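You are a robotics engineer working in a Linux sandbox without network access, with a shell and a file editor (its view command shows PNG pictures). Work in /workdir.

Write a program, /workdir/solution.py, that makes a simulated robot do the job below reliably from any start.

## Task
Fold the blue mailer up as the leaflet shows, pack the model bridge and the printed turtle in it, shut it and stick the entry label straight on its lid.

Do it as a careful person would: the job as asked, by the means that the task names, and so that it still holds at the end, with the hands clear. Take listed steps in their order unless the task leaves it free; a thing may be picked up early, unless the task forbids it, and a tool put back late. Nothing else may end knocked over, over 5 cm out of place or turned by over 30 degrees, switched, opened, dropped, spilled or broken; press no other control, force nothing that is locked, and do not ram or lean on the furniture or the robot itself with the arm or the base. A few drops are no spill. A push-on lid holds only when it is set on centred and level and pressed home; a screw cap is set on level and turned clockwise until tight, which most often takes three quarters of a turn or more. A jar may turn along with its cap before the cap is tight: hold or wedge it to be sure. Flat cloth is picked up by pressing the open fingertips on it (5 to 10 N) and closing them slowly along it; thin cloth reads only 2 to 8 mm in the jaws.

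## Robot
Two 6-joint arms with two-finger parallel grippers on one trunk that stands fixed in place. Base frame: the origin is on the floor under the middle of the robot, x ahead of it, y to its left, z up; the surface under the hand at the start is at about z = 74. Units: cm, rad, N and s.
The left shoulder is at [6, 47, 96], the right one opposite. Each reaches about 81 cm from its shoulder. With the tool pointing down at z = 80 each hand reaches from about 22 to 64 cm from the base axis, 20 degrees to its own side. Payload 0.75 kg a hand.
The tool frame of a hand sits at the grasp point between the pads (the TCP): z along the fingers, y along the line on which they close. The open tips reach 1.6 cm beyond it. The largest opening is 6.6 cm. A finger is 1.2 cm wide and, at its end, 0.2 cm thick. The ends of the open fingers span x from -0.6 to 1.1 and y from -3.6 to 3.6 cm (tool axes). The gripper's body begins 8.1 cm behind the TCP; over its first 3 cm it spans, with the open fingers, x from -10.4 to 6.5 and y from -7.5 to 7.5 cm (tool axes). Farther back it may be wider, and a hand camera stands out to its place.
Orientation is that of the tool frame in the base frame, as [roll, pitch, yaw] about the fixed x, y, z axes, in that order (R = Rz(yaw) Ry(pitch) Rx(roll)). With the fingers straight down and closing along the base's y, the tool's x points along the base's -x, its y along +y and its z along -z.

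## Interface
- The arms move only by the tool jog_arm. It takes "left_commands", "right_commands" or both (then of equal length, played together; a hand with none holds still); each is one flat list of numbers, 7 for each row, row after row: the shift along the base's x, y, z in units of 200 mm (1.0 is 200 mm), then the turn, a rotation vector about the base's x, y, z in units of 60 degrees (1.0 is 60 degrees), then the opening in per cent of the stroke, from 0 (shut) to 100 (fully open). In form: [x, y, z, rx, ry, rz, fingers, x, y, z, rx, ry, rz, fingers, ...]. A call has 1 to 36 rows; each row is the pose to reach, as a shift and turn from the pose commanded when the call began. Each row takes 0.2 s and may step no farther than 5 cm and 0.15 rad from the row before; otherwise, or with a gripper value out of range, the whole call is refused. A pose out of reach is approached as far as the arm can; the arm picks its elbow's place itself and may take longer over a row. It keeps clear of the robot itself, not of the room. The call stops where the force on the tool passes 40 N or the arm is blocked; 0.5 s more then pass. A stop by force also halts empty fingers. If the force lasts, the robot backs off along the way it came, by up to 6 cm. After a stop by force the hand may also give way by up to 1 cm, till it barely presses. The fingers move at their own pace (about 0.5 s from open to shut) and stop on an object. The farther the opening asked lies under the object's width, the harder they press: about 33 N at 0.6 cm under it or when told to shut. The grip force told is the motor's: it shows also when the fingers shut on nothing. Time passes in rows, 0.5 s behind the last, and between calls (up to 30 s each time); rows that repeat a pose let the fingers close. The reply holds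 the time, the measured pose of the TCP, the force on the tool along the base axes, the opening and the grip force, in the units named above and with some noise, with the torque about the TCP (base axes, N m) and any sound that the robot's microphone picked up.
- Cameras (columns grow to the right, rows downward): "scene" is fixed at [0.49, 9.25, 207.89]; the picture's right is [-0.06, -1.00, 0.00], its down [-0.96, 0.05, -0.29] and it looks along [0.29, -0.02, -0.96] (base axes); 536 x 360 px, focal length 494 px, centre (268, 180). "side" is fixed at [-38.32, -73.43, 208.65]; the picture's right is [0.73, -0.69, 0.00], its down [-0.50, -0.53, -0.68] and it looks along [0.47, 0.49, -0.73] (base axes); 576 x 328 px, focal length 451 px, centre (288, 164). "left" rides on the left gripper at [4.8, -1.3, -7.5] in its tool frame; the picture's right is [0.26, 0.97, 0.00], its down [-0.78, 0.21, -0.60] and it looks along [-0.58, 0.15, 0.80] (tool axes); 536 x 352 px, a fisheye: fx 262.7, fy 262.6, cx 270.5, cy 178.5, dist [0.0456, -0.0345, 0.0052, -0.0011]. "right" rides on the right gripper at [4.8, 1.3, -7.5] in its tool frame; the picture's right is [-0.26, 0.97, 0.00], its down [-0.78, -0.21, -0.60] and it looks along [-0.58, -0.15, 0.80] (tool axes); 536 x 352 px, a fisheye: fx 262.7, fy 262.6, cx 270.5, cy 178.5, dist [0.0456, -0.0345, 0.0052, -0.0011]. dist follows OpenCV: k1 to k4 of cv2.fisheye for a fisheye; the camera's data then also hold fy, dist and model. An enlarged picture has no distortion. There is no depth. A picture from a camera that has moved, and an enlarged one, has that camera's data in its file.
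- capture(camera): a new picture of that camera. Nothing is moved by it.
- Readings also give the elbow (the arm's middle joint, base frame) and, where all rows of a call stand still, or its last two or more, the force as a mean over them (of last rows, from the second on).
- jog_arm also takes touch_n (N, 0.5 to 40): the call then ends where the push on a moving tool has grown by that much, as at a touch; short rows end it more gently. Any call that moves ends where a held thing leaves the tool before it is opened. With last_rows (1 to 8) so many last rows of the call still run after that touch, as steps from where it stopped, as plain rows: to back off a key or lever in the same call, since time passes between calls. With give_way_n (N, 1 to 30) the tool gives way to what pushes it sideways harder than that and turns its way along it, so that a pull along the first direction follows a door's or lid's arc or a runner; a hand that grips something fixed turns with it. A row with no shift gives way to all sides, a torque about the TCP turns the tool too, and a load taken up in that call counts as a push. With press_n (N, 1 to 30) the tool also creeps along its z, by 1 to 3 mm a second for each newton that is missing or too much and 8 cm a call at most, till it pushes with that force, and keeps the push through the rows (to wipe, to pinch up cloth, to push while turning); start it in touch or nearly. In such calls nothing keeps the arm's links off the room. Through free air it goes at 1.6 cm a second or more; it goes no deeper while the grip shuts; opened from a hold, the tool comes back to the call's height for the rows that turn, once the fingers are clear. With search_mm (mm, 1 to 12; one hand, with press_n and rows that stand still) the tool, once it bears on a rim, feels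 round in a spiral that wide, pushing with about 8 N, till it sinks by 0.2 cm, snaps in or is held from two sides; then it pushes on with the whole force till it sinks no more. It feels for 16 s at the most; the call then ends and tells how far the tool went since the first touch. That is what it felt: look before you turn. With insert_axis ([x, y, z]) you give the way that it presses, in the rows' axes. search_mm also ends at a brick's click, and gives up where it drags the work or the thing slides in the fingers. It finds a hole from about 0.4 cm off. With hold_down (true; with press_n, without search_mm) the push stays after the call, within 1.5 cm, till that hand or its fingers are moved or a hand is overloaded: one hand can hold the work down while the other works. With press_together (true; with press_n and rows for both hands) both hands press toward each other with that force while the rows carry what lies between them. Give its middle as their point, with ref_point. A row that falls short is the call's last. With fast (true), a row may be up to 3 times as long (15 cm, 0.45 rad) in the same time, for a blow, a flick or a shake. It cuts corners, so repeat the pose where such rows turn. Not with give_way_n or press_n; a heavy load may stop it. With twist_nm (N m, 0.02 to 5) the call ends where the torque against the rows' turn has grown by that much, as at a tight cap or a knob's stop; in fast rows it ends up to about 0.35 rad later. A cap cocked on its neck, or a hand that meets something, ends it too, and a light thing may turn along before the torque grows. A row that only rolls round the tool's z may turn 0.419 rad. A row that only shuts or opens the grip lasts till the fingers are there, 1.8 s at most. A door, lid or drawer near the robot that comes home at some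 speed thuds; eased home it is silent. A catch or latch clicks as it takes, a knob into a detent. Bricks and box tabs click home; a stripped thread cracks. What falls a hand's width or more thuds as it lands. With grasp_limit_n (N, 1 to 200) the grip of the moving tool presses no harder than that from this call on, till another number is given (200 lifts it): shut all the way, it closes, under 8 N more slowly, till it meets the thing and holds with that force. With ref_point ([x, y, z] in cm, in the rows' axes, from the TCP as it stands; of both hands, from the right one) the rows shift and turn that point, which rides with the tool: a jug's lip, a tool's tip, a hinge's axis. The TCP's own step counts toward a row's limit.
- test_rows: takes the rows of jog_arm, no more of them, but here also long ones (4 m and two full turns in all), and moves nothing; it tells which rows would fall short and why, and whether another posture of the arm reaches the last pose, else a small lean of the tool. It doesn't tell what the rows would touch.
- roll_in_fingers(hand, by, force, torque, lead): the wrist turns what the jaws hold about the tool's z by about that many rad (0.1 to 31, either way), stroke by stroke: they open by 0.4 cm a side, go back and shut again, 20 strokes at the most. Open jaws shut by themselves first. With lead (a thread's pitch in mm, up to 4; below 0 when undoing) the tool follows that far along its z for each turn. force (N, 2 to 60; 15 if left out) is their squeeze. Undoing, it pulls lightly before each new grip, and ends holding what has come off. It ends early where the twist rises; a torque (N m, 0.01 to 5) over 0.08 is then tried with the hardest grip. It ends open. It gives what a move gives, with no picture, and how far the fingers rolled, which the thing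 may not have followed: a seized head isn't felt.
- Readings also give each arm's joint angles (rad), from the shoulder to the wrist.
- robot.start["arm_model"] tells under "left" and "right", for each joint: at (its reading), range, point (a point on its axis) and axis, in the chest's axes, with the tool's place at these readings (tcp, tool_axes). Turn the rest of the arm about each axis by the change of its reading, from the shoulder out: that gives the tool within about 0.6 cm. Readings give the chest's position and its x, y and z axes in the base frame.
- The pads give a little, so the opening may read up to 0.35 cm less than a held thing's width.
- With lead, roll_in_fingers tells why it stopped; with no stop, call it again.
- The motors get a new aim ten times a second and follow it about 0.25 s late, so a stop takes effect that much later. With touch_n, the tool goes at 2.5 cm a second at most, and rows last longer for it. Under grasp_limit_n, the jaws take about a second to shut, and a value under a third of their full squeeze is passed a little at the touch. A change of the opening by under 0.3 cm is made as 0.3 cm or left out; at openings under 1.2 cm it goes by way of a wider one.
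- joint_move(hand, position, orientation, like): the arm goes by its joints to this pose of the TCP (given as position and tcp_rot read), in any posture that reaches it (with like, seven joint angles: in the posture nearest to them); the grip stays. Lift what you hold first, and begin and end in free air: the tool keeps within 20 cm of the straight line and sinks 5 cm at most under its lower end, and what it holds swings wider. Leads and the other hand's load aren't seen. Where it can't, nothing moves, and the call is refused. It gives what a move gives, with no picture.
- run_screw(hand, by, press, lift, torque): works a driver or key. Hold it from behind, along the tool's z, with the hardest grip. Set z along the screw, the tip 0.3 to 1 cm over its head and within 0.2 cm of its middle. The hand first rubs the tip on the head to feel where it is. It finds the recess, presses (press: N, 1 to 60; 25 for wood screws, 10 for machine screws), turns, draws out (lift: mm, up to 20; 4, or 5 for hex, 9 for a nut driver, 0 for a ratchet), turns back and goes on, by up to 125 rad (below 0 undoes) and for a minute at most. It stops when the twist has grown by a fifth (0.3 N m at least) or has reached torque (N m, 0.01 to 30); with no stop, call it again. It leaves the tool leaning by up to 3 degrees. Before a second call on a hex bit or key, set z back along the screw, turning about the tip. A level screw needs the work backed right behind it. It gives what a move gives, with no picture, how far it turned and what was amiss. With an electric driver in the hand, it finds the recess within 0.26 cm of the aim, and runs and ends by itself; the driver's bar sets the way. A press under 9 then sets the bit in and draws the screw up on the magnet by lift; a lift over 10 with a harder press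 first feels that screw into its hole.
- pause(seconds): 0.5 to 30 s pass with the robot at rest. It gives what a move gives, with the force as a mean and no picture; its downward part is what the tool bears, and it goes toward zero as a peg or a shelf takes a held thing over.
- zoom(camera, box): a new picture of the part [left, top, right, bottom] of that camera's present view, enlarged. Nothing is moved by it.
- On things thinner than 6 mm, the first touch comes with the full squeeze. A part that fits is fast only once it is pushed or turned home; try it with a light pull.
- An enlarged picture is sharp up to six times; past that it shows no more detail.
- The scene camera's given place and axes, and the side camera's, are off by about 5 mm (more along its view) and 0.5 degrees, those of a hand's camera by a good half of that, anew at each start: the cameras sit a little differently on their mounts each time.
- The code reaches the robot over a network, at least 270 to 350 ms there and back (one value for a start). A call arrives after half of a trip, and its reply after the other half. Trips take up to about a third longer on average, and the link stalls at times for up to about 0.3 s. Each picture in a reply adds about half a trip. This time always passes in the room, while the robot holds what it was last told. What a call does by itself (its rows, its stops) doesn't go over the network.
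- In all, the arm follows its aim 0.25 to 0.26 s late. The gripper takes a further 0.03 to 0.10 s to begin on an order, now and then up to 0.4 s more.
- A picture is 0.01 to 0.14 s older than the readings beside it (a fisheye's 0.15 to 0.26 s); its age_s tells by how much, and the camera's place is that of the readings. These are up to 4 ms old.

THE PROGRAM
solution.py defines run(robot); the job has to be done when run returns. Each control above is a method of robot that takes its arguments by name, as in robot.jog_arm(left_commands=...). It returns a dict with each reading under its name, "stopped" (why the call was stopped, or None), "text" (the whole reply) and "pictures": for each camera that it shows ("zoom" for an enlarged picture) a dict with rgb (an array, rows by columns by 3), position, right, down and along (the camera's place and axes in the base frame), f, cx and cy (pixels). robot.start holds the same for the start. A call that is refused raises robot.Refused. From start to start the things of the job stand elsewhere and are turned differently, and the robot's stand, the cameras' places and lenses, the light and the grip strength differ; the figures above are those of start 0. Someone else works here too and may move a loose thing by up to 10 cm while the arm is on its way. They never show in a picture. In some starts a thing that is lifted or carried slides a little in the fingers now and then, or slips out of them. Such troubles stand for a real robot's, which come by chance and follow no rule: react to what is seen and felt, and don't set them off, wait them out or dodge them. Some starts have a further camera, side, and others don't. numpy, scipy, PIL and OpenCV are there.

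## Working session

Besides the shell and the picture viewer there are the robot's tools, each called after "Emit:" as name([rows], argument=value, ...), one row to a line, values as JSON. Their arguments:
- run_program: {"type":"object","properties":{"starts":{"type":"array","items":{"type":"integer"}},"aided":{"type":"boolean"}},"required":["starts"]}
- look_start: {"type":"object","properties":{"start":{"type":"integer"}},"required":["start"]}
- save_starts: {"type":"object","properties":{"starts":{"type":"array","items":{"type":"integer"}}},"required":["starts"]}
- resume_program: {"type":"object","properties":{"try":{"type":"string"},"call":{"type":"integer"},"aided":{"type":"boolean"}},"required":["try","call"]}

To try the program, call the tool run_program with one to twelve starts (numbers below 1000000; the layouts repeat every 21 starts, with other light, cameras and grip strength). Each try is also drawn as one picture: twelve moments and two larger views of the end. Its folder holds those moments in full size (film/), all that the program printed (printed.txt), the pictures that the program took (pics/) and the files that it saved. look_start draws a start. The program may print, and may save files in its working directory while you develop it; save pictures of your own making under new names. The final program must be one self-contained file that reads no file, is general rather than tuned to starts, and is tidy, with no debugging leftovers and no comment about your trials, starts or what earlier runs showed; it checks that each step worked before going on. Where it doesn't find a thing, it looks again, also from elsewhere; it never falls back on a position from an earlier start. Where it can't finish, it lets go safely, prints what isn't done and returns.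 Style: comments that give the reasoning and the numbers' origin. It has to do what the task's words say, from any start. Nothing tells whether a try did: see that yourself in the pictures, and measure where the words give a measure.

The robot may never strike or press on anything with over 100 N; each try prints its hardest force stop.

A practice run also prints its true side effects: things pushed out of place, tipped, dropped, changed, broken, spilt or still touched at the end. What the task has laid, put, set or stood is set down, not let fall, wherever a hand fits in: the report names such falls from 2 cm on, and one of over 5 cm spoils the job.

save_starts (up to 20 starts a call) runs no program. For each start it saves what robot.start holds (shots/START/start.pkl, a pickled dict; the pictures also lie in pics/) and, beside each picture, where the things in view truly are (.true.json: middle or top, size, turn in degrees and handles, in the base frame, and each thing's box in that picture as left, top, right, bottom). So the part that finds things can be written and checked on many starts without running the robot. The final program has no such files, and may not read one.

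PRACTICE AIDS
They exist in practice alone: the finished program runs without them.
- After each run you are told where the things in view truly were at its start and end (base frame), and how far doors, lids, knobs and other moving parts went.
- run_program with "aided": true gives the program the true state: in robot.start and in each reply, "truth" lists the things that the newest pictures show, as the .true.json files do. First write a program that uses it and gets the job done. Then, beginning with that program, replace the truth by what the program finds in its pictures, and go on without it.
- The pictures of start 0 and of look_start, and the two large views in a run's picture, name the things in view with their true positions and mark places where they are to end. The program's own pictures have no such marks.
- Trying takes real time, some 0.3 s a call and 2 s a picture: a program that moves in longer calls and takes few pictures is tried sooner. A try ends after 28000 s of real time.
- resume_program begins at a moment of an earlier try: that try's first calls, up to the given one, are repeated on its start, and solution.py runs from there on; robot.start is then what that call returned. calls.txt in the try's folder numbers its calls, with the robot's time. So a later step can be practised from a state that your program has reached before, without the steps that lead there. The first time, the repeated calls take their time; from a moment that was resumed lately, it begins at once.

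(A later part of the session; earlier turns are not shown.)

```bash
cd /workdir; cat src/30_vision.py
```

```text
# ---------------------------------------------------------------- seeing

def nudged(frame, by):
    """A frame shifted (cm) and turned (rad) in its own axes."""
    return frame @ Frame(by[:3], from_rotvec(by[3:]))


def on_table(x, y, yaw):
    return Frame((x, y, TABLE_Z), rz(yaw))


def fill(image, outline, value):
    cv2.fillConvexPoly(image, np.round(16 * np.clip(outline, -2e4, 2e4)).astype(np.int32), value, shift=4)


def sample(image, pixels):
    return ndimage.map_coordinates(image, pixels.T[::-1], order=1, mode="nearest")


class Camera:
    """The camera that took a picture, without distortion: enlarged pictures have none."""

    def __init__(self, rig, name, picture):
        self.rig, self.name = rig, name
        self.size = np.array(picture["rgb"].shape[1::-1])
        self.lens = np.array([[picture["f"], 0, picture["cx"] - 0.5], [0, picture["f"], picture["cy"] - 0.5], [0, 0, 1]])
        self.given = camera_frame(picture)
        if name in HANDS:
            self.q = rig[name].inverse(self.given @ rig[name].camera.inv())[0]
        self.place()

    def place(self):
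        """Work out where the camera truly was, from the present calibration."""
        if self.name in HANDS:
            arm = self.rig[self.name]
            self.tool = arm.forward(self.q + arm.offsets)
            self.eye = nudged(self.tool @ arm.camera, arm.mount)
        else:
            self.eye = nudged(self.given, self.rig.scene_mount)

    def pixels(self, points):
        seen = (np.asarray(points, float) - self.eye.p) @ self.eye.R
        return seen[..., :2] / np.maximum(seen[..., 2:], 0.5) * self.lens[0, 0] + self.lens[:2, 2]

    def points(self, pixels, z):
        """What these pixels show if it lies at the height z."""
        rays = np.c_[(pixels - self.lens[:2, 2]) / self.lens[0, 0], np.ones(len(pixels))] @ self.eye.R.T
        return self.eye.p + rays * (z - self.eye.p[2]) / np.minimum(rays[:, 2:], -1e-3)

    def grain(self, point):
        """The size of a pixel there."""
        return np.linalg.norm(point - self.eye.p) / self.lens[0, 0]


class View(Camera):
    """A picture, and what its colours tell."""

    def __init__(self, rig, name, picture):
        super().__init__(rig, name, picture)
        self.rgb = cv2.GaussianBlur(picture["rgb"].astype(np.float32), (0, 0), 0.7)
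        self.shares = self.rgb / (self.rgb.sum(2, keepdims=True) + 30)
        red, green, blue = np.moveaxis(self.shares, 2, 0)
        # In any light the card reads over 0.2, the table about -0.18 and the black robot about 0.
        self.blue = blue - red
        self.wood = (self.blue < -0.09) & (np.abs(red - green - 0.1) < 0.055)
        self.level = np.median(self.rgb[self.wood].mean(1)) if self.wood.any() else 130
        self.light = self.rgb.mean(2) / self.level
        # 1 on the card's faces, -1 on its brown cut edges and beside it, 0 where it may be hidden.
        self.card = (np.clip((self.blue - 0.12) / 0.06, 0, 1)
                     - np.clip((0.05 - self.blue) / 0.05, 0, 1) * np.clip((self.light - 0.45) / 0.15, 0, 1))
        self.card[self.shows(BRIDGE) | self.shows(TURTLE)] = 0
        for arm in rig.arms.values():
            for part in hand_shape(arm.hand, round(arm.read_gap)).parts[-2 * (arm.hand == name):]:
                self.hide(arm.pose.tool(part))

    def hide(self, corners):
        """Take nothing for known about the card behind a convex thing."""
        if self.eye.inv()(corners)[:, 2].max() > 1:
            fill(self.card, cv2.convexHull(np.float32(self.pixels(corners))), 0)

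    def shows(self, toy):
        """The pixels that have a toy's colour."""
        return self.shares[..., toy.colour] - np.delete(self.shares, toy.colour, 2).max(2) > toy.purity

    def render(self, mailer):
        """1 where the card's faces would show: what lies flat is painted first, then the rest from far to near."""
        def order(name):
            return mailer.slabs[name][:, 2].max() > TABLE_Z + 1, -self.grain(mailer.slabs[name].mean(0))

        image = np.zeros(self.card.shape, np.uint8)
        for name in sorted(mailer.showing, key=order):
            corners = np.float32(self.pixels(mailer.slabs[name]))
            fill(image, cv2.convexHull(corners), 1)
            for face in corners[CUT_FACES[name]]:
                if cv2.contourArea(face, oriented=True) < 0:
                    fill(image, face, 0)
        return image

    def card_edges(self):
        """Where card borders on the table, to a fraction of a pixel, and the directions to the table."""
        mask = (self.blue > 0.05).astype(np.uint8)
        rows, columns = np.nonzero(mask > cv2.erode(mask, cv2.getStructuringElement(cv2.MORPH_CROSS, (3, 3))))
        slope = np.column_stack([g[rows, columns] for g in np.gradient(self.blue)[::-1]]) + 1e-9
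        out = -unit(slope)
        pixels = np.c_[columns, rows] + out * ((self.blue[rows, columns] - 0.05) / np.linalg.norm(slope, axis=1))[:, None]
        sure = (sample(self.blue, pixels - 2.5 * out) > 0.15) & (sample(self.blue, pixels + 2.5 * out) < -0.08)
        return pixels[sure], out[sure]


class Chart:
    """A level grid, for looking at the table straight from above."""

    def __init__(self, low, high, scale):
        self.low, self.scale = np.array(low, float), scale
        self.size = tuple(np.round((np.array(high) - low) * scale).astype(int))

    def cells(self, points):
        return (np.asarray(points)[..., :2] - self.low) * self.scale

    def points(self, cells):
        return np.asarray(cells) / self.scale + self.low

    def drawn(self, outlines, margin=0.0):
        """A mask of the hulls of some sets of points, and of a margin round them."""
        image = np.zeros(self.size[::-1], np.uint8)
        for outline in outlines:
            fill(image, cv2.convexHull(np.float32(self.cells(outline))), 1)
        return cv2.dilate(image, cv2.getStructuringElement(cv2.MORPH_ELLIPSE, (2 * round(margin * self.scale) + 1,) * 2))

    def seen(self, view, image, z):
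        """One of a view's images, as if all that it shows lay at the height z."""
        rays = np.column_stack([U / self.scale, V / self.scale, np.r_[self.low, z] - view.eye.p])
        return cv2.warpPerspective(image, view.lens @ view.eye.R.T @ rays, self.size,
                                   flags=cv2.INTER_LINEAR | cv2.WARP_INVERSE_MAP)


BENCH = Chart((0, -75), (100, 75), 3)                 # all that the arms reach


def best_match(chart, image, outlines, margin, yaws=range(-180, 180, 3)):
    """Where a shape lies best in an image that is 1 inside it and -1 round it, and how well (up to 1)."""
    reach = np.ceil(max(np.linalg.norm(outline, axis=1).max() for outline in outlines) + margin)
    patch, best = Chart((-reach, -reach), (reach, reach), chart.scale), []
    image = np.pad(np.float32(image), patch.size[0] // 2)
    for yaw in yaws:
        turned = [np.asarray(outline) @ rz(yaw)[:2, :2].T for outline in outlines]
        pattern = 2 * np.float32(patch.drawn(turned)) - patch.drawn(turned, margin)
        _, match, _, cell = cv2.minMaxLoc(cv2.matchTemplate(image, pattern, cv2.TM_CCORR))
        best.append((match / np.abs(pattern).sum(), *chart.points(cell), yaw))
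    match, *place = max(best)
    return on_table(*place), match


def largest_patch(mask):
    patches, count = ndimage.label(mask)
    return patches == 1 + np.argmax(np.bincount(patches.ravel(), minlength=2)[1:])


def find_table(view):
    """The outline of as much of the table as the view shows."""
    wood = BENCH.seen(view, np.float32(view.wood), TABLE_Z) > 0.5
    cells = np.argwhere(largest_patch(ndimage.binary_opening(wood, iterations=2)))[:, ::-1]
    return BENCH.points(cells[ConvexHull(cells).vertices]) if len(cells) > 9000 else None


def find_mailer(view, mailer, turns):
    """Search the whole table for the mailer's outline, turned by one of `turns` from where it was."""
    outlines = [(view.points(view.pixels(slab), TABLE_Z) - mailer.frame.p)[:, :2] for slab in mailer.slabs.values()]
    place, match = best_match(BENCH, BENCH.seen(view, view.card, TABLE_Z), outlines, 1.4, turns)
    return Mailer(place @ Frame(R=mailer.frame.R), mailer.folds) if match > 0.55 else None


def find_leaflet(view, table):
    """The corners of the leaflet's stand: it is 42 cm wide and 27 high, and leans back by 14."""
    paper = np.float32(view.light > 0.6) - 2 * view.wood - (view.card > 0)
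    foot = [(0, -21), (9, -21), (9, 21), (0, 21)]
    place, match = best_match(BENCH, BENCH.seen(view, paper, TABLE_Z) * BENCH.drawn([table]), [foot], 3, range(-45, 46))
    corners = np.r_[block((-0.3, 14), (-21.5, 21.5), (-9, 0)), block([13.7], (-21.5, 21.5), [27.5])]
    return place(corners) if match > 0.3 else None


def label_paper(chart, view, z):
    """What is white at the height z, with the print on it filled in."""
    white = np.float32((view.light > 0.8) & ~view.wood & (view.blue <= 0.12))
    return cv2.morphologyEx(chart.seen(view, white, z), cv2.MORPH_CLOSE, np.ones((chart.scale,) * 2))


def label_in(view, frame):
    """How the label lies in a frame in whose plane it is expected; the fingers may hide some of it."""
    chart, view = Chart((-7, -7), (7, 7), 13), copy.copy(view)
    view.eye = frame.inv() @ view.eye
    ground = chart.seen(view, np.float32(view.wood | (view.blue > 0.12)), 0)
    place, match = best_match(chart, label_paper(chart, view, 0) - ground, [rectangle(*LABEL_HALF)], 0.8, range(-40, 41))
    return Frame(place.p - TABLE_Z * UP, place.R) if match > 0.4 else None


def find_label(view):
    """The white label on the dark feeder, with its y axis pointing into that: roughly, then finely."""
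    chart = BENCH
    for _ in range(2):
        white = label_paper(chart, view, LABEL_Z)
        dark = chart.seen(view, np.float32(view.light < 0.65), LABEL_Z) * (1 - white)
        image = white - dark - 0.5 * chart.seen(view, np.float32(view.wood), LABEL_Z)
        place, match = best_match(chart, image, [rectangle(*LABEL_HALF)], 1.4, np.arange(0, 180, 9 / chart.scale))
        ahead, behind = (sample(dark, chart.cells(place(block((-4, 0, 4), (5 * s, 7 * s), [0])))).mean() for s in (1, -1))
        chart = Chart(place.p[:2] - 9, place.p[:2] + 9, 13)
    return place @ Frame((LABEL_Z - TABLE_Z) * UP, rz(180 * (behind > ahead))) if match > 0.65 else None


def toy_patch(view, toy):
    """The middle of the largest patch of a toy's colour, and its area (cm2)."""
    cells = np.argwhere(largest_patch(BENCH.seen(view, np.float32(view.shows(toy)), TABLE_Z + toy.level) > 0.5))
    return BENCH.points(cells.sum(0)[::-1] / max(len(cells), 1)), len(cells) / BENCH.scale ** 2


def find_toy(view, toy):
    """A toy by its colour and outline, with its x axis along it."""
    middle = toy_patch(view, toy)[0]
    chart = Chart(middle - 7, middle + 7, 12)
    mask = chart.seen(view, np.float32(view.shows(toy)), TABLE_Z + toy.level)
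    place, match = best_match(chart, 2 * mask - 1, toy.outlines, 0.7)
    return place if match > 0.65 else None


FINGER_CORNERS = np.array([(0.7, -3.4, 1.6), (0.7, 3.4, 1.6)])      # of the open fingers' ends, tool frame


def finger_corners(views):
    """Where a hand's camera shows them: the farthest points of what is grey and dark in all its views."""
    camera = copy.copy(views[0])
    camera.eye = camera.rig[camera.name].camera
    beside = np.sort([np.maximum(np.ptp(view.rgb, axis=2) / view.level, view.light - 0.45) for view in views], axis=0)[-2]
    found = []
    for corner in FINGER_CORNERS:
        expected, root = camera.pixels([corner, corner * (0, 1.25, 1)])
        pixels = expected + block(*2 * [np.arange(-20, 20, 0.25)], [0])[:, :2]
        values = sample(beside, pixels).reshape(160, 160)
        finger = pixels[largest_patch(values < np.percentile(values, 65) / 2).ravel()]
        found.append(finger[np.argsort(finger @ (root - expected))[:30]].mean(0))
    return np.array(found)


FW=1
def calibrate(rig, views, blank):
    """Fit the joints' offsets and the cameras' mounts so that all views agree on the flat blank's outline.

    Returns where the blank truly lies, and how far its edges remain off (pixels).
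    """
    chart, flat = Chart((-30, -20), (30, 35), 40), Mailer(Frame())
    mask = chart.drawn(flat.slabs.values())
    beyond = (cv2.distanceTransform(1 - mask, cv2.DIST_L2, 0) - cv2.distanceTransform(mask, cv2.DIST_L2, 0)) / chart.scale
    edges = [view.card_edges() for view in views]
    corners = [(own[0], finger_corners(own)) for own in ([view for view in views if view.name == hand] for hand in HANDS)]
    # How large each unknown may be (cm and rad), after the robot's data sheet. The last is the blur's
    # share in the outline (pixels).
    sizes = np.r_[2 * ([0.02, 0.02, 0.02, 0.04, 0.04, 0.04] + [0.3] * 3 + [0.005] * 3),
                  0.5, 0.5, 1.0, [0.009] * 3, 5, 5, 0.1, 0.5]

    def adopt(x):
        x = x * sizes
        for hand, part in zip(HANDS, x[:24].reshape(2, 2, 6)):
            rig[hand].offsets, rig[hand].mount = part
        rig.scene_mount = x[24:30]
        for view in views:
            view.place()
        return blank @ Frame((x[30], x[31], 0), rz(np.degrees(x[32]))), x[33]

    def distances(view, pixels, frame):
        return sample(beyond, chart.cells(frame.inv()(view.points(pixels, TABLE_Z + CARD))))

    def misses(x):
        frame, blur = adopt(x)
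        return np.concatenate([distances(view, pixels, frame) / grain - blur for view, pixels, grain in chosen])

    def cost(x, gate):
        """Stray pixels count little; so does each of the others, for those of a view share their errors."""
        outline = 0.3 * np.arctan(misses(x) / (3 * gate))
        fingers = [view.pixels(view.tool(FINGER_CORNERS)) - pixels for view, pixels in corners]
        return np.r_[outline, FW * np.ravel(fingers), x]

    x = np.zeros(len(sizes))
    for gate in (5, 2.5, 1.2, 0.5, 0.25):
        frame, chosen = adopt(x)[0], []
        for view, (pixels, out) in zip(views, edges):
            here = distances(view, pixels, frame)
            grain = np.linalg.norm(view.points(pixels + out, TABLE_Z) - view.points(pixels, TABLE_Z), axis=1)
            agrees = distances(view, pixels + out, frame) - here > 0.6 * grain
            keep = np.flatnonzero(agrees & (np.abs(here) < gate) & (grain < 0.5))
            keep = keep[::len(keep) // 300 + 1]
            chosen.append((view, pixels[keep], grain[keep]))
        x = least_squares(cost, x, lambda x, gate: approx_fprime(x, cost, 0.01, gate), max_nfev=12, args=(gate,)).x
    return adopt(x)[0], np.median(np.abs(misses(x)))


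def fit_mailer(views, mailer, loose, doubts):
    """Bring the model to the pictures: its place, and the creases that are `loose`.

    `doubts` gives a range of angles for each crease that may be anywhere in it. Differences are
    blurred, less and less, so that edges attract each other from afar and still settle finely.
    """
    def model(x):
        return Mailer(on_table(*x[:3]), {**mailer.folds, **dict(zip(loose, x[3:]))})

    def differences(x, blur):
        guess, parts = model(x), []
        for view, (known, blue) in zip(views, evidence):
            shrink = min(1, view.grain(mailer.frame.p) / blur)
            coarse = cv2.resize(view.render(guess) * known - blue, None, fx=shrink, fy=shrink, interpolation=cv2.INTER_AREA)
            parts.append(cv2.GaussianBlur(coarse, (0, 0), 1).ravel())
        return np.concatenate(parts)

    def scan():
        for name, (low, high) in doubts.items():
            i = 3 + loose.index(name)
            tries = [np.r_[x[:i], angle, x[i + 1:]] for angle in (x[i], *range(low, high + 1, 5))]
            costs = [np.sum(differences(t, 0.25) ** 2) + 0.01 * abs(t[i] - mailer.folds[name])
                     + 100 * max(0, TABLE_Z - 0.4 - model(t).slabs[name][:, 2].min()) for t in tries]
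            x[i] = expected[i] = tries[np.argmin(costs)][i]

    evidence = [(np.abs(view.card), np.maximum(view.card, 0)) for view in views]
    expected = np.array([*mailer.frame.p[:2], mailer.frame.yaw, *(mailer.folds[name] for name in loose)])
    levers = np.array([1, 1, 4] + [5 if name == "lid" else 9 for name in loose])      # what shifts an edge by 1 cm
    trust = np.array([0.1] * 3 + [0.4] * len(loose))
    x = expected.copy()
    for blur in (1.2, 1.0, 0.6, 0.5, 0.3, 0.2, 0.2):
        if blur in (1.2, 0.5):
            scan()
        slopes = np.array([(differences(x + d, blur) - differences(x - d, blur)) / blur for d in np.diag(levers) * blur / 2])
        pull = slopes @ differences(x, blur) + trust ** 2 * (x - expected) / levers
        x -= levers * np.clip(np.linalg.solve(slopes @ slopes.T + np.diag(trust ** 2), pull), -2 * blur, 2 * blur)
    return model(x)


def agreement(view, mailer):
    """How well a view bears the model out, inside its outline and 1.5 cm round it: up to 1."""
    inside = view.render(mailer)
    pattern = 2.0 * inside - cv2.dilate(inside, np.ones((int(3 / view.grain(mailer.frame.p)),) * 2))
    return np.sum(pattern * view.card) / (1 + np.sum(np.abs(pattern * view.card)))
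```

```bash
cd /workdir; cat src/40_fold.py src/45_label.py
```

```text
# ---------------------------------------------------------------- folding
# A fold is a list of moves in the mailer frame for a working and a holding hand. All
# poses are written for the right hand at the right end, and mirrored for the left hand.
# A crease keeps 0.57 of its fold beyond the first 10 degrees, and 0.65 if it is held
# there for a while. So what has to stand by itself is folded to about 150 degrees.

DWELL = 45                                # rows (9 s) in which a crease takes all the set it will


class Move:
    """Poses for the working hand, the holding hand or both, with options for Rig.move."""

    def __init__(self, work=(), hold=(), **options):
        self.work, self.hold = ([p] if isinstance(p, Pose) else list(p) for p in (work, hold))
        self.options = options

    def within(self, frame):
        """The same move of the right hand and its helper, made in a frame that the mailer's places."""
        return Move([pose.placed(frame) for pose in self.work],
                    [pose.mirrored().placed(frame).mirrored() for pose in self.hold], **self.options)

    def paths(self, worker):
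        return {hand: [pose.of(hand) for pose in poses]
                for hand, poses in ((worker, self.work), (OTHER[worker], self.hold)) if poses}


def outside(folds, panel, u, v):
    """A point of a panel's outer face and the face's normal, with the creases at `folds`."""
    place = Mailer(Frame(), folds).panel(panel)
    return place((u, v, 0)), -place.R[:, 2]


def against(point, normal, R, depth, force):
    """Shut fingers that bear on a face with their flank, `depth` behind their ends."""
    half_sizes = np.array([0.6 + 0.4 * depth, 0.2 + 0.44 * depth])
    middle = point + normal * (half_sizes @ np.abs(normal @ R[:, :2]))
    return Pose(middle + depth * R[:, 2], R, force=-force * normal)


def lift_edge(crease, end, v, hold):
    """Crease a flap that lies flat, so that its edge stays about 2 cm off the table.

    No finger gets under the card. So one pushes the edge toward the crease, three times
    as hard as the crease resists, and takes it up by friction. A fresh crease resists
    most at 13 degrees, and a third less once it has given.
    """
    def edge(angle, out=0.0, push=0.0):
        turn, moment = ry(-angle), np.interp(angle, [0, 16, 26], [0, 22, 12]) * bool(push)
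        return Pose(turn @ U * (end - crease + out) + (crease, v, 0.1), axes(-90, 5, -9), 3.5, U,
                    turn @ (-push, 0, moment / (end - crease)))

    return [Move(edge(0, 0.9).raised(2.2)),
            Move([edge(0, 0.9), edge(0).pushing((-2, 0, -3))], step=0.5),
            Move([edge(0).pushing((-10, 0, -4))] + [edge(a, 0, min(10 + a / 2, 18)) for a in range(4, 43, 4)],
                 hold.pushing(hold.force - 10 * U), step=0.55, rest=DWELL // 3),
            Move([edge(30, -0.2, 8), edge(22), edge(20, 2.3)], hold),
            Move(edge(20, 2.3).shifted((4, 0.5, 0)), step=2)]      # from here its camera sees the flap's slope


def lift_wing():
    hold = Pose((4, 15.7, 0.6), axes(0, 30), 2, force=-25 * UP)
    first, *rest = lift_edge(WING_U, WING_END, 15.7, hold)
    return [Move(first.work, hold.raised(2)), Move(hold=[hold.raised(0), hold], step=0.5), *rest,
            Move(hold=hold.raised(2))]


def raise_back_wall(start=20):
    """Grip the lid by its wing and swing the back wall over, with the lid leaning back.

    The lid has to be bent back to pass the holding hand, and that also keeps it out of the
    way later. First the whole blank is tipped up about the front wall, which creases that.
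    `start` is how far the wing stands off the table.
    """
    def grip(back=0, lid=0, tip=0, wing=None, u=8.9, gap=0.0, push=0.0):
        wing = np.interp(tip + back + lid, [0, 40, 90], [45, 30, 5]) if wing is None else wing
        place = (Frame((0, -HALF_V, 0), rx(tip)) @ Frame((0, HALF_V, 0))
                 @ Mailer(Frame(), {"back wall": back, "lid": lid, "right lid wing": wing}).panel("right lid wing"))
        return Pose(place((u, 15.2 + 0.21 * (u - 8.9), CARD / 2)), place.R @ axes(-90, -12, -90), gap,
                    force=rx(back) @ (0, -3 * bool(push), push))

    def under(wing, u):
        return Pose(grip(wing=wing, u=u).p - 0.15 * UP, grip(wing=48).R, 3.0, U)

    front = Pose((0, -6.4, 0.5), axes(70, 6), 3)
    floor = Pose((0, -2.6, 0.5), axes(0, 0, 12))
    low = max(start - 22, 4)
    tipping = [Move(under(low, 14.2).raised(2.5), front.raised(2)),
               Move([under(low, 14.2), under(low + 2, 11.0), under(max(low, 28), 10.6), under(46, 10.6), under(46, 8.9)],
                    [front, front.pushing(-25 * UP)], step=0.7),
               Move(grip(), step=0.4, rest=3, grasp_limit_n=200),
               Move([grip(tip=a) for a in range(5, 51, 5)], front.pushing(-32 * UP), step=1.5),
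               Move([grip(tip=a) for a in range(45, 19, -5)], step=2)]
    swinging = [Move([grip(20, tip=10), grip(25)], [front.shifted((0, -1.5, 4)), floor.raised(4)], swing=True),
                Move(hold=[floor, floor.pushing(-28 * UP)], step=0.7),
                Move([grip(a, push=3) for a in range(40, 81, 10)] + [grip(80, -a, push=12) for a in range(15, 91, 15)]),
                Move([grip(a, lid, push=f) for a, lid, f in ((85, -70, 9), (95, -55, 9), (110, -55, 9), (125, -65, 10),
                                                             (140, -80, 14), (152, -92, 22), (165, -102, 24))], rest=DWELL),
                Move([grip(140, -80), grip(120, -68), grip(106, -60), grip(106, -60, wing=20)]),
                Move(grip(106, -60, wing=20, gap=6)),
                Move(grip(106, -60, wing=20, u=15, gap=6)),
                Move(hold=floor.raised(3))]
    # With its lid lifted the blank needs less room behind, and is drawn away from the robot's platform.
    return tipping + [move.within(Frame(1.5 * V)) for move in swinging]


def raise_front_wall():
    """Get a finger under the creased front wall and push it over as far as its ears let it.

    Both hands work at the holder's end, since it finds no room between the two walls.
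    """
    def push(angle, force=0.0, reach=4.5):
        point, normal = outside({"front wall": angle}, "front wall", -6.7, -HALF_V - reach)
        R = axes(0, np.interp(angle, [20, 90], [25, 36]), np.interp(angle, [40, 90], [22, 14]))
        return Pose(point, R, 2.6, -V, -force * normal)

    hold = Pose((10, 2.2, 0.5), ry(36) @ axes(-50))
    return [Move(push(3, reach=6.5).raised(4), hold.raised(3)),
            Move(push(3, reach=6.5), [hold, hold.pushing(-28 * UP)], step=0.8),
            Move([push(8, reach=4.7)] + [push(a, min(a / 4, 4 + a / 20)) for a in range(20, 141, 10)], step=0.8, rest=DWELL),
            Move([push(a) for a in range(125, 70, -15)] + [push(70).raised(4)]),
            Move(hold=hold.backed(4), step=2)]


FRONT_GRIP = Pose((2.5, -HALF_V, 3.4), axes(0, 42), force=-22 * UP)


def grip_front_wall():
    """The best hold on the box: it also keeps the front wall upright."""
    above = FRONT_GRIP.opened(4).shifted(-0.5 * V)
    return [Move(hold=above.raised(5)),
            Move(hold=[above, FRONT_GRIP.opened(0)], rest=3, grasp_limit_n=200),
            Move(hold=FRONT_GRIP)]


def release_front_wall():
    return [Move(hold=[FRONT_GRIP.opened(4), FRONT_GRIP.opened(4).raised(5)], step=1.5)]


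def pinch_over(crease, inward, reach, last, rest):
    """Push a flap round an upright crease until it nearly lies on its panel.

    From 40 degrees on, the other finger stays behind that panel and backs it.
    """
    def push(angle, force=0.0):
        along, normal = cosd(angle) * U + sind(angle) * inward, sind(angle) * U - cosd(angle) * inward
        R = axes(0, np.interp(angle, [0, 120], [34, 28]))
        point = reach * along + CARD / 2 * normal + U * np.clip(2 * sind(angle), 0, 1) + R[:, 2]
        point -= 0.65 * np.clip(3 * cosd(angle), 0, 1) * inward
        return Pose(crease + point, R, (0.65 + point @ inward) * (angle > 40), inward,
                    -force * normal * [1, angle < 90, 1])

    start = push(-20).shifted(0.6 * U)
    return [Move(start.shifted(3.5 * U)),
            Move([start] + [push(a, 4) for a in (*range(0, 121, 20), 135, 148, last)], step=0.8, rest=rest),
            Move([push(a) for a in (140, 115, 90, 70)] + [push(70).shifted((2, 0, 6))], step=1.5)]


def fold_front_ear():
    return pinch_over((EAR_U, -HALF_V, 3.1), V, 3.1, 160, DWELL // 5)


def fold_back_ear():
    """Push the back ear round, low down, so that its soft wall leans little.

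    The wall's fold has bent this ear back by 40 degrees, under the lid's wing.
    """
    def push(angle, force=0.0):
        point, normal = outside({"back wall": 90, "right back ear": angle}, "right back ear", EAR_U + 3.1, 6.2)
        R = rx(np.interp(angle, [0, 145], [0, 28])) @ ry(np.interp(angle, [0, 120], [44, 5])) @ axes(-90)
        return against(point, normal, R, 0.4, force)

    behind = Pose((10.6, 10, 1.5), push(0).R)
    return [Move(behind.shifted(4.5 * U)),
            Move([behind] + [push(a, 4) for a in (*range(0, 121, 20), 135, 155)], step=0.8, rest=DWELL // 2),
            Move([push(a) for a in (140, 115, 90, 70)] + [push(70).shifted((4, 1, 3))], step=1.5)]


def lift_side():
    return lift_edge(TOP_U, INNER_END, -2.6, FRONT_GRIP)


def side_point(outer, roll, u):
    """On the inner wall; its own crease gives way first, the wall top's only round the ears."""
    top = np.interp(roll, [0, 110, 180], [0, 15, 90])
    folds = {"right outer wall": outer, "right wall top": top, "right inner wall": roll - top}
    return outside(folds, "right inner wall", u, np.interp(roll, [40, 120], [0, 0.7]))


def raise_side():
    """Get a finger under the creased side flap and stand the outer wall up."""
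    def push(outer, roll, force=0.0, u=19.4):
        point, normal = side_point(outer, roll, u)
        return Pose(point, axes(-90, 5, -np.interp(outer + roll, [60, 130], [26, 15])), 3.5, U, -force * normal)

    return [Move(push(0, 4, u=22.5).raised(3)),
            Move([push(0, 4, u=22.5), push(0, 6, u=19.8), push(0, 30, 3)] + [push(a, 38, 3) for a in range(10, 91, 10)]),
            Move([push(a, 30) for a in (75, 60, 45, 35)] + [push(35, 30).raised(6)], step=1.5)]


SIDE_GRIP = Pose((8.5, 1.7, 3.0), axes(-90, -3))


def roll_side(risen=45, rolled=0):
    """Roll the inner wall over the ears with one finger, while the other backs the outer wall.

    Its tab has to be forced over the floor for the last 20 degrees, so the squeeze is made low down.
    `risen` and `rolled` are how far the outer wall and the rest of the flap stand folded.
    """
    def push(outer, roll, force=0.0):
        point, normal = side_point(outer, roll, np.interp(roll, [105, 150], [18.8, 20.4]))
        back = np.interp(roll, [30, 60, 90, 150], [12, 10.5, 9.6, 9.1]) if outer == 90 else point[0] + 5
        R = axes(-90, 5, -np.interp(outer + roll, [90, 150, 200, 245], [25, 12, 10, 0]))
        return Pose(point + normal * np.interp(outer + roll, [90, 140], [0.4, 0.1]), R, back - point[0], -U,
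                    -force * normal * [roll < 90, 0, 1])

    first = max(30, rolled)
    start = push(risen - 15, first - 5)
    squeeze = Pose((8.5, 0.7, 0.8), axes(-90, 5))
    return [Move(start.raised(7)),
            Move([start] + [push(a, first, 3) for a in np.linspace(risen, 90, 4)]),
            Move([push(90, a, 5) for a in range(45, 166, 15) if a > first], step=0.5),
            Move([squeeze.opened(1), squeeze], step=0.3, rest=5, grasp_limit_n=200),
            Move([squeeze.opened(1.6), SIDE_GRIP.opened(1.6), SIDE_GRIP], rest=4, grasp_limit_n=8)]


def lock_side():
    """Press the ridge of the rolled wall, which the other hand holds lightly, until its tab clicks.

    That takes some 25 N, with which a fingertip would pierce the ridge. So a finger's edge does it,
    lying nearly level: a steeper one would come to rest on the outer wall.
    """
    ridge = Pose((-9.4, -1.9, 6.3), rz(-45) @ ry(61) @ axes(-105))
    away = ridge.shifted((8, -3, 4))
    return [Move(hold=[away, ridge.raised(1)], swing=True, step=2, rest=2, free=True),
            Move(hold=[ridge.raised(0.3), ridge.pushing(-16 * UP), ridge.pushing(-34 * UP)], rest=4),
            Move(hold=[ridge.raised(1), away], step=2),
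            Move([SIDE_GRIP.opened(4), SIDE_GRIP.opened(4).shifted((0, -2, 6))], grasp_limit_n=200)]


def press_ridge():
    """Press home a rolled wall whose tab has only begun to enter its slot, with the edges of both fingers."""
    ridge = against(np.array([8.2, -1, 6.1]), UP, axes(0, 67), 1.2, 38)
    return [Move(ridge.raised(2)), Move([ridge.raised(0.3), ridge], step=0.5, rest=4), Move(ridge.raised(3))]


def fold_wing(lid):
    """Push a wing round from the side, while the lid still leans back and is clear of the holding hand.

    The lid gives by some 20 degrees until the crease yields, and then comes to bear on the other finger.
    """
    crease = Frame((WING_U, HALF_V, WALL + CARD / 2), rx(lid))

    def push(angle, force=0.0):
        turn = rz(-angle)
        point = turn @ (3.7, CARD / 2, 4.2)
        return Pose(point, axes(0, 70), (0.65 - point[1]) * (angle > 50), -V,
                    turn @ V * -force * [1, angle < 90, 1]).placed(crease)

    return [Move(push(-24).shifted(3.5 * U)),
            Move([push(-24)] + [push(a, 4) for a in (*range(0, 121, 20), 135, 148, 156)], step=0.8, rest=DWELL),
            Move([push(a) for a in (140, 115, 90, 70)] + [push(70).shifted(3 * U)], step=1.5)]


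def crease_tuck(lid):
    """Turn the tuck flap over in the grip; pushed, its fresh crease would hold and the lid give way."""
    def grip(tuck, gap=0.0, u=3.5):
        place = Mailer(Frame(), {"back wall": 90, "lid": lid, "tuck flap": tuck}).panel("tuck flap")
        return Pose(place((u, 20.4, CARD / 2)), place.R @ rx(-90) @ axes(180, -68), gap)

    return [Move(grip(0, 5, 9.5)),
            Move([grip(0, 5), grip(0, 1.5), grip(0)], rest=3, grasp_limit_n=200),
            Move([grip(a) for a in range(15, 121, 15)]),
            Move([grip(90), grip(60), grip(55, 3), grip(55, 3).backed(7)])]


RIM_PRESS = Pose((8.35, 0, 6.3), ry(70) @ axes(-90), force=-19 * UP)


def hold_rim():
    """Press the middle of a side wall, just outside the wing's way; held at a corner, the box would turn."""
    return [Move(hold=RIM_PRESS.raised(1.2)), Move(hold=[RIM_PRESS.raised(0.3), RIM_PRESS], step=0.6)]


def shut_lid(start, u=-0.5, tilt=20):
    """Pinch the tuck flap under the lid, one finger on each, and lead it in behind the front wall.

    The flap only folds under the fingertip while the lid is being pushed shut and resists.
    It passes the wall at 106 degrees or more, but must not be folded much further,
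    for its spring is what keeps the lid shut.
    """
    def fetch(lid):
        ridge = outside({"back wall": 90, "lid": lid}, "lid", u, TUCK_V)[0]
        R = rx(np.interp(lid, [-10, 25], [0, -22])) @ axes(0, tilt)
        return Pose(ridge - rx(max(lid, 0)) @ UP * np.interp(lid, [-50, 10], [2.2, 1.4]), R, OPEN, V, -3 * V)

    def pinch(lid, tuck, lean, slack=0.0):
        folds = {"back wall": 90, "lid": lid, "tuck flap": tuck}
        on_flap = outside(folds, "tuck flap", u, TUCK_V + 4.2)[0]
        on_lid, normal = outside(folds, "lid", u, TUCK_V)
        gap = (on_lid - on_flap) @ normal / (rx(lean) @ V @ normal)
        return Pose(on_flap, rx(lean) @ axes(0, tilt), min(gap + slack, OPEN), -V, (0, np.interp(tuck, [60, 98, 120], [0, 4, 2]), -3))

    def press(v, z, lean, gap, force):
        return Pose((u, v, z), rx(lean) @ axes(0, tilt), gap, V, -force * UP)

    return [Move(fetch(start).shifted((8, 2, 5.5))),
            Move([fetch(start).shifted((0, 2, z)) for z in (5.5, 0)] + [fetch(a) for a in np.linspace(start, 30, 9)]),
            Move([pinch(30, 50, -22), pinch(37, 66, -15, 0.7), pinch(43, 82, -5, 0.7), pinch(47, 98, 5, 0.3)], step=0.5),
            Move([pinch(48, 120, 18)], step=0.4),
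            Move([pinch(56, 120, 25), pinch(64, 118, 30)], step=0.5),
            Move([press(0.4, 7.9, 19, 4.9, 5), press(0.2, 7.5, 3, 5.7, 5), press(-1.5, 6.3, 0, 4.2, 8)], step=0.4),
            Move([press(-1.5, 7.6, 0, 4.2, 0), press(-3.3, 7.6, 0, 0, 0), press(-3.3, 6.1, 0, 0, 10)], rest=DWELL // 3),
            Move(hold=[RIM_PRESS.raised(0.3), RIM_PRESS.raised(1).backed(3)]),
            Move(press(-3.3, 11, 0, 0, 0))]


# ---------------------------------------------------------------- the label
# Label frame: x across it, y from its free (barcode) end into the feeder, origin in its middle.

LABEL_ON_LID = Frame((1.8, 0.2, 5.85))


def label_grip(side, pitch, gap=0.0, y=-2.3, z=0.0):
    """Jaws over and under the label's free end, from `side` degrees right of straight on."""
    return Pose((0, y, z), rx(-pitch) @ rz(side) @ rx(90) @ axes(0), gap)


def take_label(side, pitch):
    """The hand is pitched to keep it off the table and the robot's platform.

    So the lower finger scoops the label's end up, rather than push it toward the feeder.
    """
    grip = label_grip(side, pitch, z=0.6 * sind(pitch) ** 2)
    under = Pose((0, min(-2.5, 1.2 / np.tan(np.radians(pitch)) - 3.8), -1.3), grip.R, 2.7 / cosd(pitch), -UP)
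    return [Move(under.backed(4.5).shifted(-sind(pitch) * V)),
            Move([under.shifted(-sind(pitch) * V), under], rest=1),
            Move([Pose(grip.p, grip.R, 1.5, -UP), grip], step=0.3, rest=4, grasp_limit_n=200),
            Move(grip.shifted((0, -6 * cosd(pitch / 2), 2 + 3 * sind(pitch / 2))), step=0.4)]


def lay_label(side, slip=Frame()):
    """Set the far end down and hold it there, so that the near end comes off the finger under it.

    `slip` is how the label lies in the fingers, as against how it should.
    """
    # The lower finger is a wedge of 24 degrees, and has to clear the lid.
    pitch, last = np.interp(abs(side), [0, 20, 45], [26, 28, 38]), np.interp(abs(side), [45, 60], [5, 10])

    def held(slope):
        return label_grip(side, max(slope, pitch), 0, 3.5 - 5.8 * cosd(slope), 5.8 * sind(slope)).placed(slip.inv())

    def free(back):
        return Pose(held(last).p - back * V, held(last).R, 1.4, -UP)

    press = Pose((0, 2.5, 0.2), axes(-90, -4, -25))
    return [Move(held(30).raised(2), press.shifted((9, 1, 6))),
            Move([held(a) for a in (30, 20, 12, last)], step=0.3, rest=2),
            Move(hold=press.raised(3), swing=True, step=2),
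            Move(hold=[press, press.pushing(-10 * UP)], step=0.5),
            Move(free(0), rest=3),
            Move(free(3), step=0.4),
            Move(hold=press.raised(2))]



def rub_label():
    """Press the label down along its length, a fingertip on either half."""
    dabs = [Pose((0, y, 0.2), axes(-90, 0, -10), 3.2) for y in (1.2, -0.2, -1.6, -2.8, 2.8)]
    return [Move(dabs[0].raised(3)),
            Move([pose for dab in dabs for pose in (dab.raised(1), dab, dab.pushing(-9 * UP), dab.pushing(-9 * UP), dab.raised(1))]),
            Move(dabs[-1].raised(4))]
```

```bash
cd /workdir; cat src/55_bench.py
```

```text
# ---------------------------------------------------------------- the bench

# From where each hand looks at the blank to learn its own errors: fingertips, camera's azimuth, tilt, bank.
# They span the postures of the folds, and are high enough for errors of 3 cm.
LOOKS = [(11, 0, 17, 0, 0, 0), (10, 6, 12, 40, 5, 25), (17, 0, 12, 0, 25, 0), (16, -4, 12, -20, 30, 20),
         (6, -2, 12, 0, -12, 15), (7, -8, 14, -50, 0, 0), (3, -9, 15, -90, 0, 0), (11, -8, 12, -90, 0, -32),
         (7, -6, 12, -115, -15, -20)]


class Bench:
    """What lies where on the table, and the ways in which the hands look, travel and shift things."""

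    def __init__(self, robot):
        self.robot = robot
        self.rig = Rig(robot)
        self.cameras = {name: Camera(self.rig, name, robot.start["pictures"][name]) for name in ("scene", *HANDS)}
        self.room = Shape([PLATFORM])
        self.table = self.leaflet = self.label = self.mailer = None
        self.toys = {}                    # name: frame, of those that lie on the table
        self.locked = set()               # creases that cannot move any more
        self.holds = {}                   # hand: the mailer's frame when it took hold of it

    # ---- looking

    def view(self, name, middle=None, size=None):
        """A new picture: of `size` cm round a point, or else of all that the camera sees well."""
        camera = self.cameras[name]
        half = camera.size / 2 * (0.85 if name in HANDS else 1, 1)
        centre = camera.size / 2
        if middle is not None:
            half = np.minimum(half, half / half[1] * size / 2 / camera.grain(middle))
            centre = np.clip(camera.pixels(middle), half, camera.size - half)
        box = [int(n) for n in (*centre - half, *centre + half)]
        return View(self.rig, name, self.robot.zoom(camera=name, box=box)["pictures"]["zoom"])

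    def search(self, what, find, *first):
        """Find a thing: in the view given, in the scene with the hands out of the way, then from each free hand."""
        def views():
            yield from first
            self.park()
            yield self.view("scene")
            for hand, (x, y) in itertools.product(set(HANDS) - set(self.holds), ((36, 35), (45, 15))):
                self.travel({hand: Pose((x, -SIDE[hand] * y, TABLE_Z + 25), axes(-90 * SIDE[hand], -20), OPEN)})
                yield self.view(hand)

        for view in views():
            found = find(view)
            if found is not None:
                return found
        raise Trouble(f"the {what} is nowhere to be seen")

    def survey(self):
        """Find everything, and learn the arms' and cameras' errors from the flat blank."""
        self.park()
        view = self.view("scene")
        table = self.search("table", find_table, view)
        self.table = ConvexHull(table)
        self.leaflet = self.search("leaflet", lambda view: find_leaflet(view, table), view)
        self.look_at_label(view)
        for _ in range(3):
            flat = Mailer(on_table(35, 0, 0))
            self.mailer = self.search("blank", lambda view: find_mailer(view, flat, range(-180, 180, 3)))
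            middle = self.mailer.frame(5 * V)
            views = [self.view("scene", middle, 50)]
            above = Frame(np.clip(middle, (33, -8, 0), (40, 8, TABLE_Z)), rz(-90))
            for hand in HANDS:
                for look in LOOKS:
                    pose = Move(Pose(look[:3], axes(*look[3:]), OPEN)).paths(hand)[hand][0].placed(above)
                    if self.rig[hand].ease(pose.tool)[1] > 0.5:
                        self.travel({hand: pose}, exactly=False)
                        views.append(self.view(hand))
                self.park()
            blank, miss = calibrate(self.rig, views, self.mailer.frame)
            self.mailer = Mailer(blank)
            self.look()
            if miss < 1.0 and apart(blank, self.mailer.frame) < 0.3:
                self.look_at_label(self.view("scene", self.label.p, 30))
                return
        raise Trouble("the cameras do not agree on where the blank lies")

    def look_at_label(self, view):
        self.label = self.search("label", find_label, view)
        self.room = Shape([PLATFORM, self.leaflet, self.label(FEEDER), self.label(block((-3, 3), (-3.5, 3.5), (-6, 0)))])

    def look(self, expected=None):
        """Bring the model of the mailer up to date; `expected` names the creases that were just worked on."""
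        expected, before = expected or {}, self.mailer
        guess = before.folded(expected)
        doubts = {name: (int(min(angle, before.folds[name])) - 20, int(max(angle, before.folds[name])) + 25)
                  for name, angle in expected.items()}
        loose = [name for name in guess.showing if name in expected or abs(guess.folds[name]) > 4 and name not in self.locked]
        doubts = {name: doubts[name] for name in doubts if name in loose}
        for again in (False, True):
            corners = np.vstack(list(guess.slabs.values()))
            views = [self.view("scene", (corners.min(0) + corners.max(0)) / 2, np.ptp(corners, axis=0).max() + 6)]
            views += [self.view(hand) for hand in HANDS if np.linalg.norm(self.rig[hand].pose.p - guess.frame.p) < 35]
            for view in views if "lid" in self.locked else ():
                view.hide((guess.frame @ LABEL_ON_LID)(block((-3.5, 3.5), (-3.8, 3.5), [0])))
            self.mailer = fit_mailer(views, guess, loose, doubts)
            if expected and agreement(views[0], self.mailer) < 0.94:      # the fold may have failed altogether
                self.mailer = max(self.mailer, fit_mailer(views, before, loose, doubts), key=lambda fit: agreement(views[0], fit))
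            if again or agreement(views[0], self.mailer) > 0.75:
                return
            guess = self.search("mailer", lambda view: find_mailer(view, guess, range(-60, 61, 3)), self.view("scene"))

    def look_at_toys(self):
        view = self.view("scene")
        for toy in TOYS:
            place = find_toy(view, toy)
            if place and not self.in_box(place.p):
                self.toys[toy.name] = place

    def in_box(self, point):
        return np.all(np.abs(self.mailer.frame.inv()((*point[:2], TABLE_Z))[:2]) < (HALF_U - 1, HALF_V))

    def on_table(self, points):
        """How far inside the table's edge a set of points lies, or each of several sets."""
        return -(points[..., :2] @ self.table.equations[:, :2].T + self.table.equations[:, 2]).max(axis=(-2, -1))

    # ---- moving the hands

    def shapes(self, but=None):
        """All that a hand has to keep clear of."""
        toys = [self.toys[toy.name](toy.bulk) for toy in TOYS if toy.name in self.toys and toy is not but]
        return [Shape(self.room.parts + toys)] + ([self.mailer.shape] if self.mailer else [])

    def travel(self, goals, exactly=True):
        """Take hands through free air to poses in the base frame."""
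        for leg in Traffic(self.rig, self.shapes()).legs(goals, self.holds):
            if not self.rig.move(leg, step=2.5, swing=True, rest=1, free=True):
                raise Trouble("a hand was stopped on its way")
        for _ in range(4 * exactly):
            if all(np.linalg.norm(self.rig[hand].pose.p - goal.p) < 0.4 for hand, goal in goals.items()):
                break
            self.rig.move(goals, rest=1, free=True)

    def park(self, hands=HANDS):
        goals = {hand: parked(hand).opened(self.rig[hand].gap) for hand in hands
                 if hand not in self.holds and np.linalg.norm(self.rig[hand].target.p - parked(hand).p) > 5}
        if goals:
            self.travel(goals, exactly=False)

    def placed(self, worker, move, frame=None):
        """A move in the base frame. A hand that holds the mailer stays where it took hold."""
        return {hand: [pose.placed(self.holds.get(hand) or frame or self.mailer.frame) for pose in poses]
                for hand, poses in move.paths(worker).items()}

    def approach(self, worker, move):
        """Go to where a fold begins, and look once more from there. Returns whether the mailer lay still."""
        frame = self.mailer.frame
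        self.travel({hand: poses[0] for hand, poses in self.placed(worker, move).items()})
        self.look()
        return apart(frame, self.mailer.frame) < 1.0

    def perform(self, worker, moves, frame=None):
        for move in moves:
            self.rig.move(self.placed(worker, move, frame), **move.options)

    def take_hold(self, hand):
        """Have this hand grip the front wall and press the mailer down by it."""
        if hand in self.holds:
            return
        grips = [Stage(worker, grip_front_wall(), self.mailer.folds) for worker in (OTHER[hand], hand)]
        if margin(self, grips[:1], self.mailer.frame) < 0.2 < margin(self, grips[1:], self.mailer.frame):
            self.take_hold(OTHER[hand])               # it is out of this hand's reach and has to be handed over
            self.slide(OTHER[hand], best_place(self, grips))
        self.let_go()
        first, *rest = grip_front_wall()
        self.travel({OTHER[hand]: standing_by(OTHER[hand])}, exactly=False)
        if not any(self.approach(OTHER[hand], first) for _ in range(3)):
            raise Trouble("the mailer does not lie still")
        self.perform(OTHER[hand], rest)
        self.holds[hand] = self.mailer.frame
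        self.mailer = self.mailer.folded({"front wall": 90})
        self.look()

    def let_go(self):
        for hand in list(self.holds):
            self.perform(OTHER[hand], release_front_wall())
            del self.holds[hand]

    # ---- moving things

    def bring(self, stage, later=(), holder=None):
        """Have the mailer lie where a stage has room, and if it can be the `later` ones too."""
        stages = [stage] + ([Stage(OTHER[holder], grip_front_wall())] if holder else [])
        for least in (0.9, 0.4, 0.1, 0.1):
            stay = margin(self, stages, self.mailer.frame) > least
            goal = self.mailer.frame if stay else best_place(self, [*stages, *later])
            if later and not stay and margin(self, [*stages, *later], goal) < 1.5:
                goal = best_place(self, stages)
            stay = apart(goal, self.mailer.frame) < 0.4
            frames = [] if stay else route(self, goal, holder)
            outline = lowest(self.mailer.frame.inv()(self.mailer.shape.points), 2.0)
            self.clear_toys(np.vstack([goal(stage.points) for stage in stages] + [frame(outline) for frame in frames]))
            if holder:
                self.take_hold(holder)
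            if stay:
                return
            if holder:
                self.slide(holder, goal)
            else:
                self.drag(goal)
        if margin(self, stages, self.mailer.frame) < -0.4:
            raise Trouble("there is no room on the table for the next fold")

    def drag(self, goal):
        """Press the fingertips of both hands on the card and slide it to `goal`, stroke by stroke."""
        for _ in range(16):
            frame, frames = self.mailer.frame, route(self, goal)
            tracks = stroke(self, frames)
            self.travel({hand: track[0].raised(2) for hand, track in tracks.items()})
            self.look()
            if apart(frame, self.mailer.frame) > 1.0:
                continue
            pulls = {hand: [pose.pushing(DRAG_PRESS * (0.45 * unit(way + 1e-3 * UP) - UP)) for pose, way in
                            zip(track, np.gradient([pose.p for pose in track], axis=0))] for hand, track in tracks.items()}
            self.rig.move({hand: [track[0], track[0].pushing(-DRAG_PRESS * UP)] for hand, track in tracks.items()})
            through = self.rig.move(pulls, step=0.6, rest=2)
            self.rig.move({hand: self.rig[hand].pose.raised(3) for hand in HANDS})
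            self.mailer = Mailer(frames[len(tracks["left"]) - 1] if through else frame, self.mailer.folds)
            self.look()
            if len(tracks["left"]) >= len(frames) - 1:
                return

    def slide(self, hand, goal):
        """Move the mailer by its front wall."""
        self.travel({OTHER[hand]: standing_by(OTHER[hand])}, exactly=False)
        hold = self.mailer.frame.inv() @ self.holds[hand]
        grip = FRONT_GRIP.raised(0.25).of(hand)       # only a press that begins with a way down overcomes the joints' friction
        self.rig.move({hand: [grip.placed(frame @ hold) for frame in route(self, goal, hand)]}, step=1.5, rest=2)
        self.holds[hand] = goal @ hold
        self.perform(OTHER[hand], [Move(hold=FRONT_GRIP)])
        self.mailer = Mailer(goal, self.mailer.folds)
        self.look()

    def clear_toys(self, points):
        """Set a toy aside if the card or a hand is going to come near it."""
        self.look_at_toys()
        for toy in TOYS:
            if toy.name in self.toys and nearest(points, self.toys[toy.name](toy.bulk)) < 2.5:
                self.set_aside(toy, points)

    def set_aside(self, toy, points):
        """Take a toy to the far left, clear of `points` and where it is easy to pick up again."""
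        self.let_go()
        self.park(["right"])
        others = np.vstack([self.mailer.shape.points] + [self.toys[name].p for name in self.toys if name != toy.name])
        spots = [spot for spot in block(range(30, 57, 2), range(20, 53, 2), [TABLE_Z])[:, None]
                 if self.on_table(spot) > 6 and self.room.distance(spot) > 10 and nearest(others, spot) > 9]
        if not spots:
            raise Trouble(f"there is no room to set the {toy.name} aside")
        (x, y, _), = max(spots, key=lambda spot: min(nearest(points, spot), 8) + min(spot[0, 1], 46) - 0.2 * abs(spot[0, 0] - 46))
        self.carry(toy, lambda: [on_table(x, y, yaw) for yaw in (0, 180)], skews=(0, -20, 20, -35, 35))

    def grip_for(self, toy, places, skews=(0,)):
        """The left hand's best grip across a toy and the best of `places` to set it down at, if there are any.

        A skewed grip reaches more, but leaves the toy turned in the fingers.
        """
        def spare(pose):
            poses = [pose.raised(height) for height in (0, 4, 8)]
            angles, ease = arm.ease(stacked([pose.tool for pose in poses]))
            if ease.min() < 0:
                return -9
            return min(1.5, ease.min(), *(leeway(arm, pose) - 0.4 for pose in poses),
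                       *(clearance(arm, q, pose.gap, shape) + 0.8 for q in angles for shape in shapes))

        arm, shapes, choices = self.rig["left"], self.shapes(but=toy), []
        for turn, skew, tilt, bank in itertools.product((0, 180), skews, (0, -12, 12, -24, 24, 36), (0, -10, 10)):
            grip = Pose((0, 0, 0.45), axes(turn + skew, tilt, bank), toy.width + 2.2)
            taking = spare(grip.placed(self.toys[toy.name]))
            for place in places if taking > 0 else ():
                least = min(taking, spare(grip.opened(toy.width).placed(place)))
                choices += [(least - 0.025 * abs(tilt) - 0.07 * abs(bank) - 0.02 * abs(skew), grip, place)] * int(least > 0)
        return max(choices, key=lambda choice: choice[0])[1:] if choices else None

    def carry(self, toy, places, skews=(0,)):
        """Take a toy from the table and set it down at one of the frames that `places` gives."""
        hand, arm = "left", self.rig["left"]
        for _ in range(4):
            self.toys[toy.name] = self.search(toy.name, lambda view: find_toy(view, toy), self.view("scene"))
            choices = places()
            grip, place = self.grip_for(toy, choices, skews) or (None, None)
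            if not grip:
                raise Trouble(f"the hand cannot get at the {toy.name}")
            self.travel({hand: grip.placed(self.toys[toy.name]).raised(3)})
            lying = find_toy(self.view(hand), toy) or find_toy(self.view("scene"), toy)
            if not lying or np.linalg.norm(lying.p - self.toys[toy.name].p) > 1.5:
                self.park([hand])
                continue
            take = grip.placed(Frame(lying.p, rz(wrap(lying.yaw - self.toys[toy.name].yaw, 180)) @ self.toys[toy.name].R))
            self.rig.move({hand: [take.raised(2), take]}, rest=1)
            self.rig.move({hand: take.opened(0)}, rest=4, grasp_limit_n=20)
            arm.laden = True
            del self.toys[toy.name]
            try:
                if not self.rig.move({hand: take.opened(0).raised(2)}) or arm.read_gap < toy.width - 1.5:
                    raise Trouble(f"the {toy.name} is not in the fingers")
                height = 7.5 if self.in_box(place.p) else 2.5
                self.travel({hand: grip.placed(place).opened(0).raised(height)})
                put = grip.placed(places()[choices.index(place)]).opened(0)
                self.rig.move({hand: [put.raised(height), put]}, rest=2)
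            except Trouble as trouble:
                if arm.read_gap > 1:
                    raise
                print(f"Once more: {trouble}.")
                arm.laden = False
                self.park([hand])
                continue
            arm.laden = False
            self.rig.move({hand: put.opened(arm.read_gap + 0.8)}, rest=2)
            self.rig.move({hand: put.opened(arm.gap).raised(height + 0.5)}, grasp_limit_n=200)
            if not self.in_box(place.p):
                self.toys[toy.name] = place
            return
        raise Trouble(f"the {toy.name} could not be carried")
```

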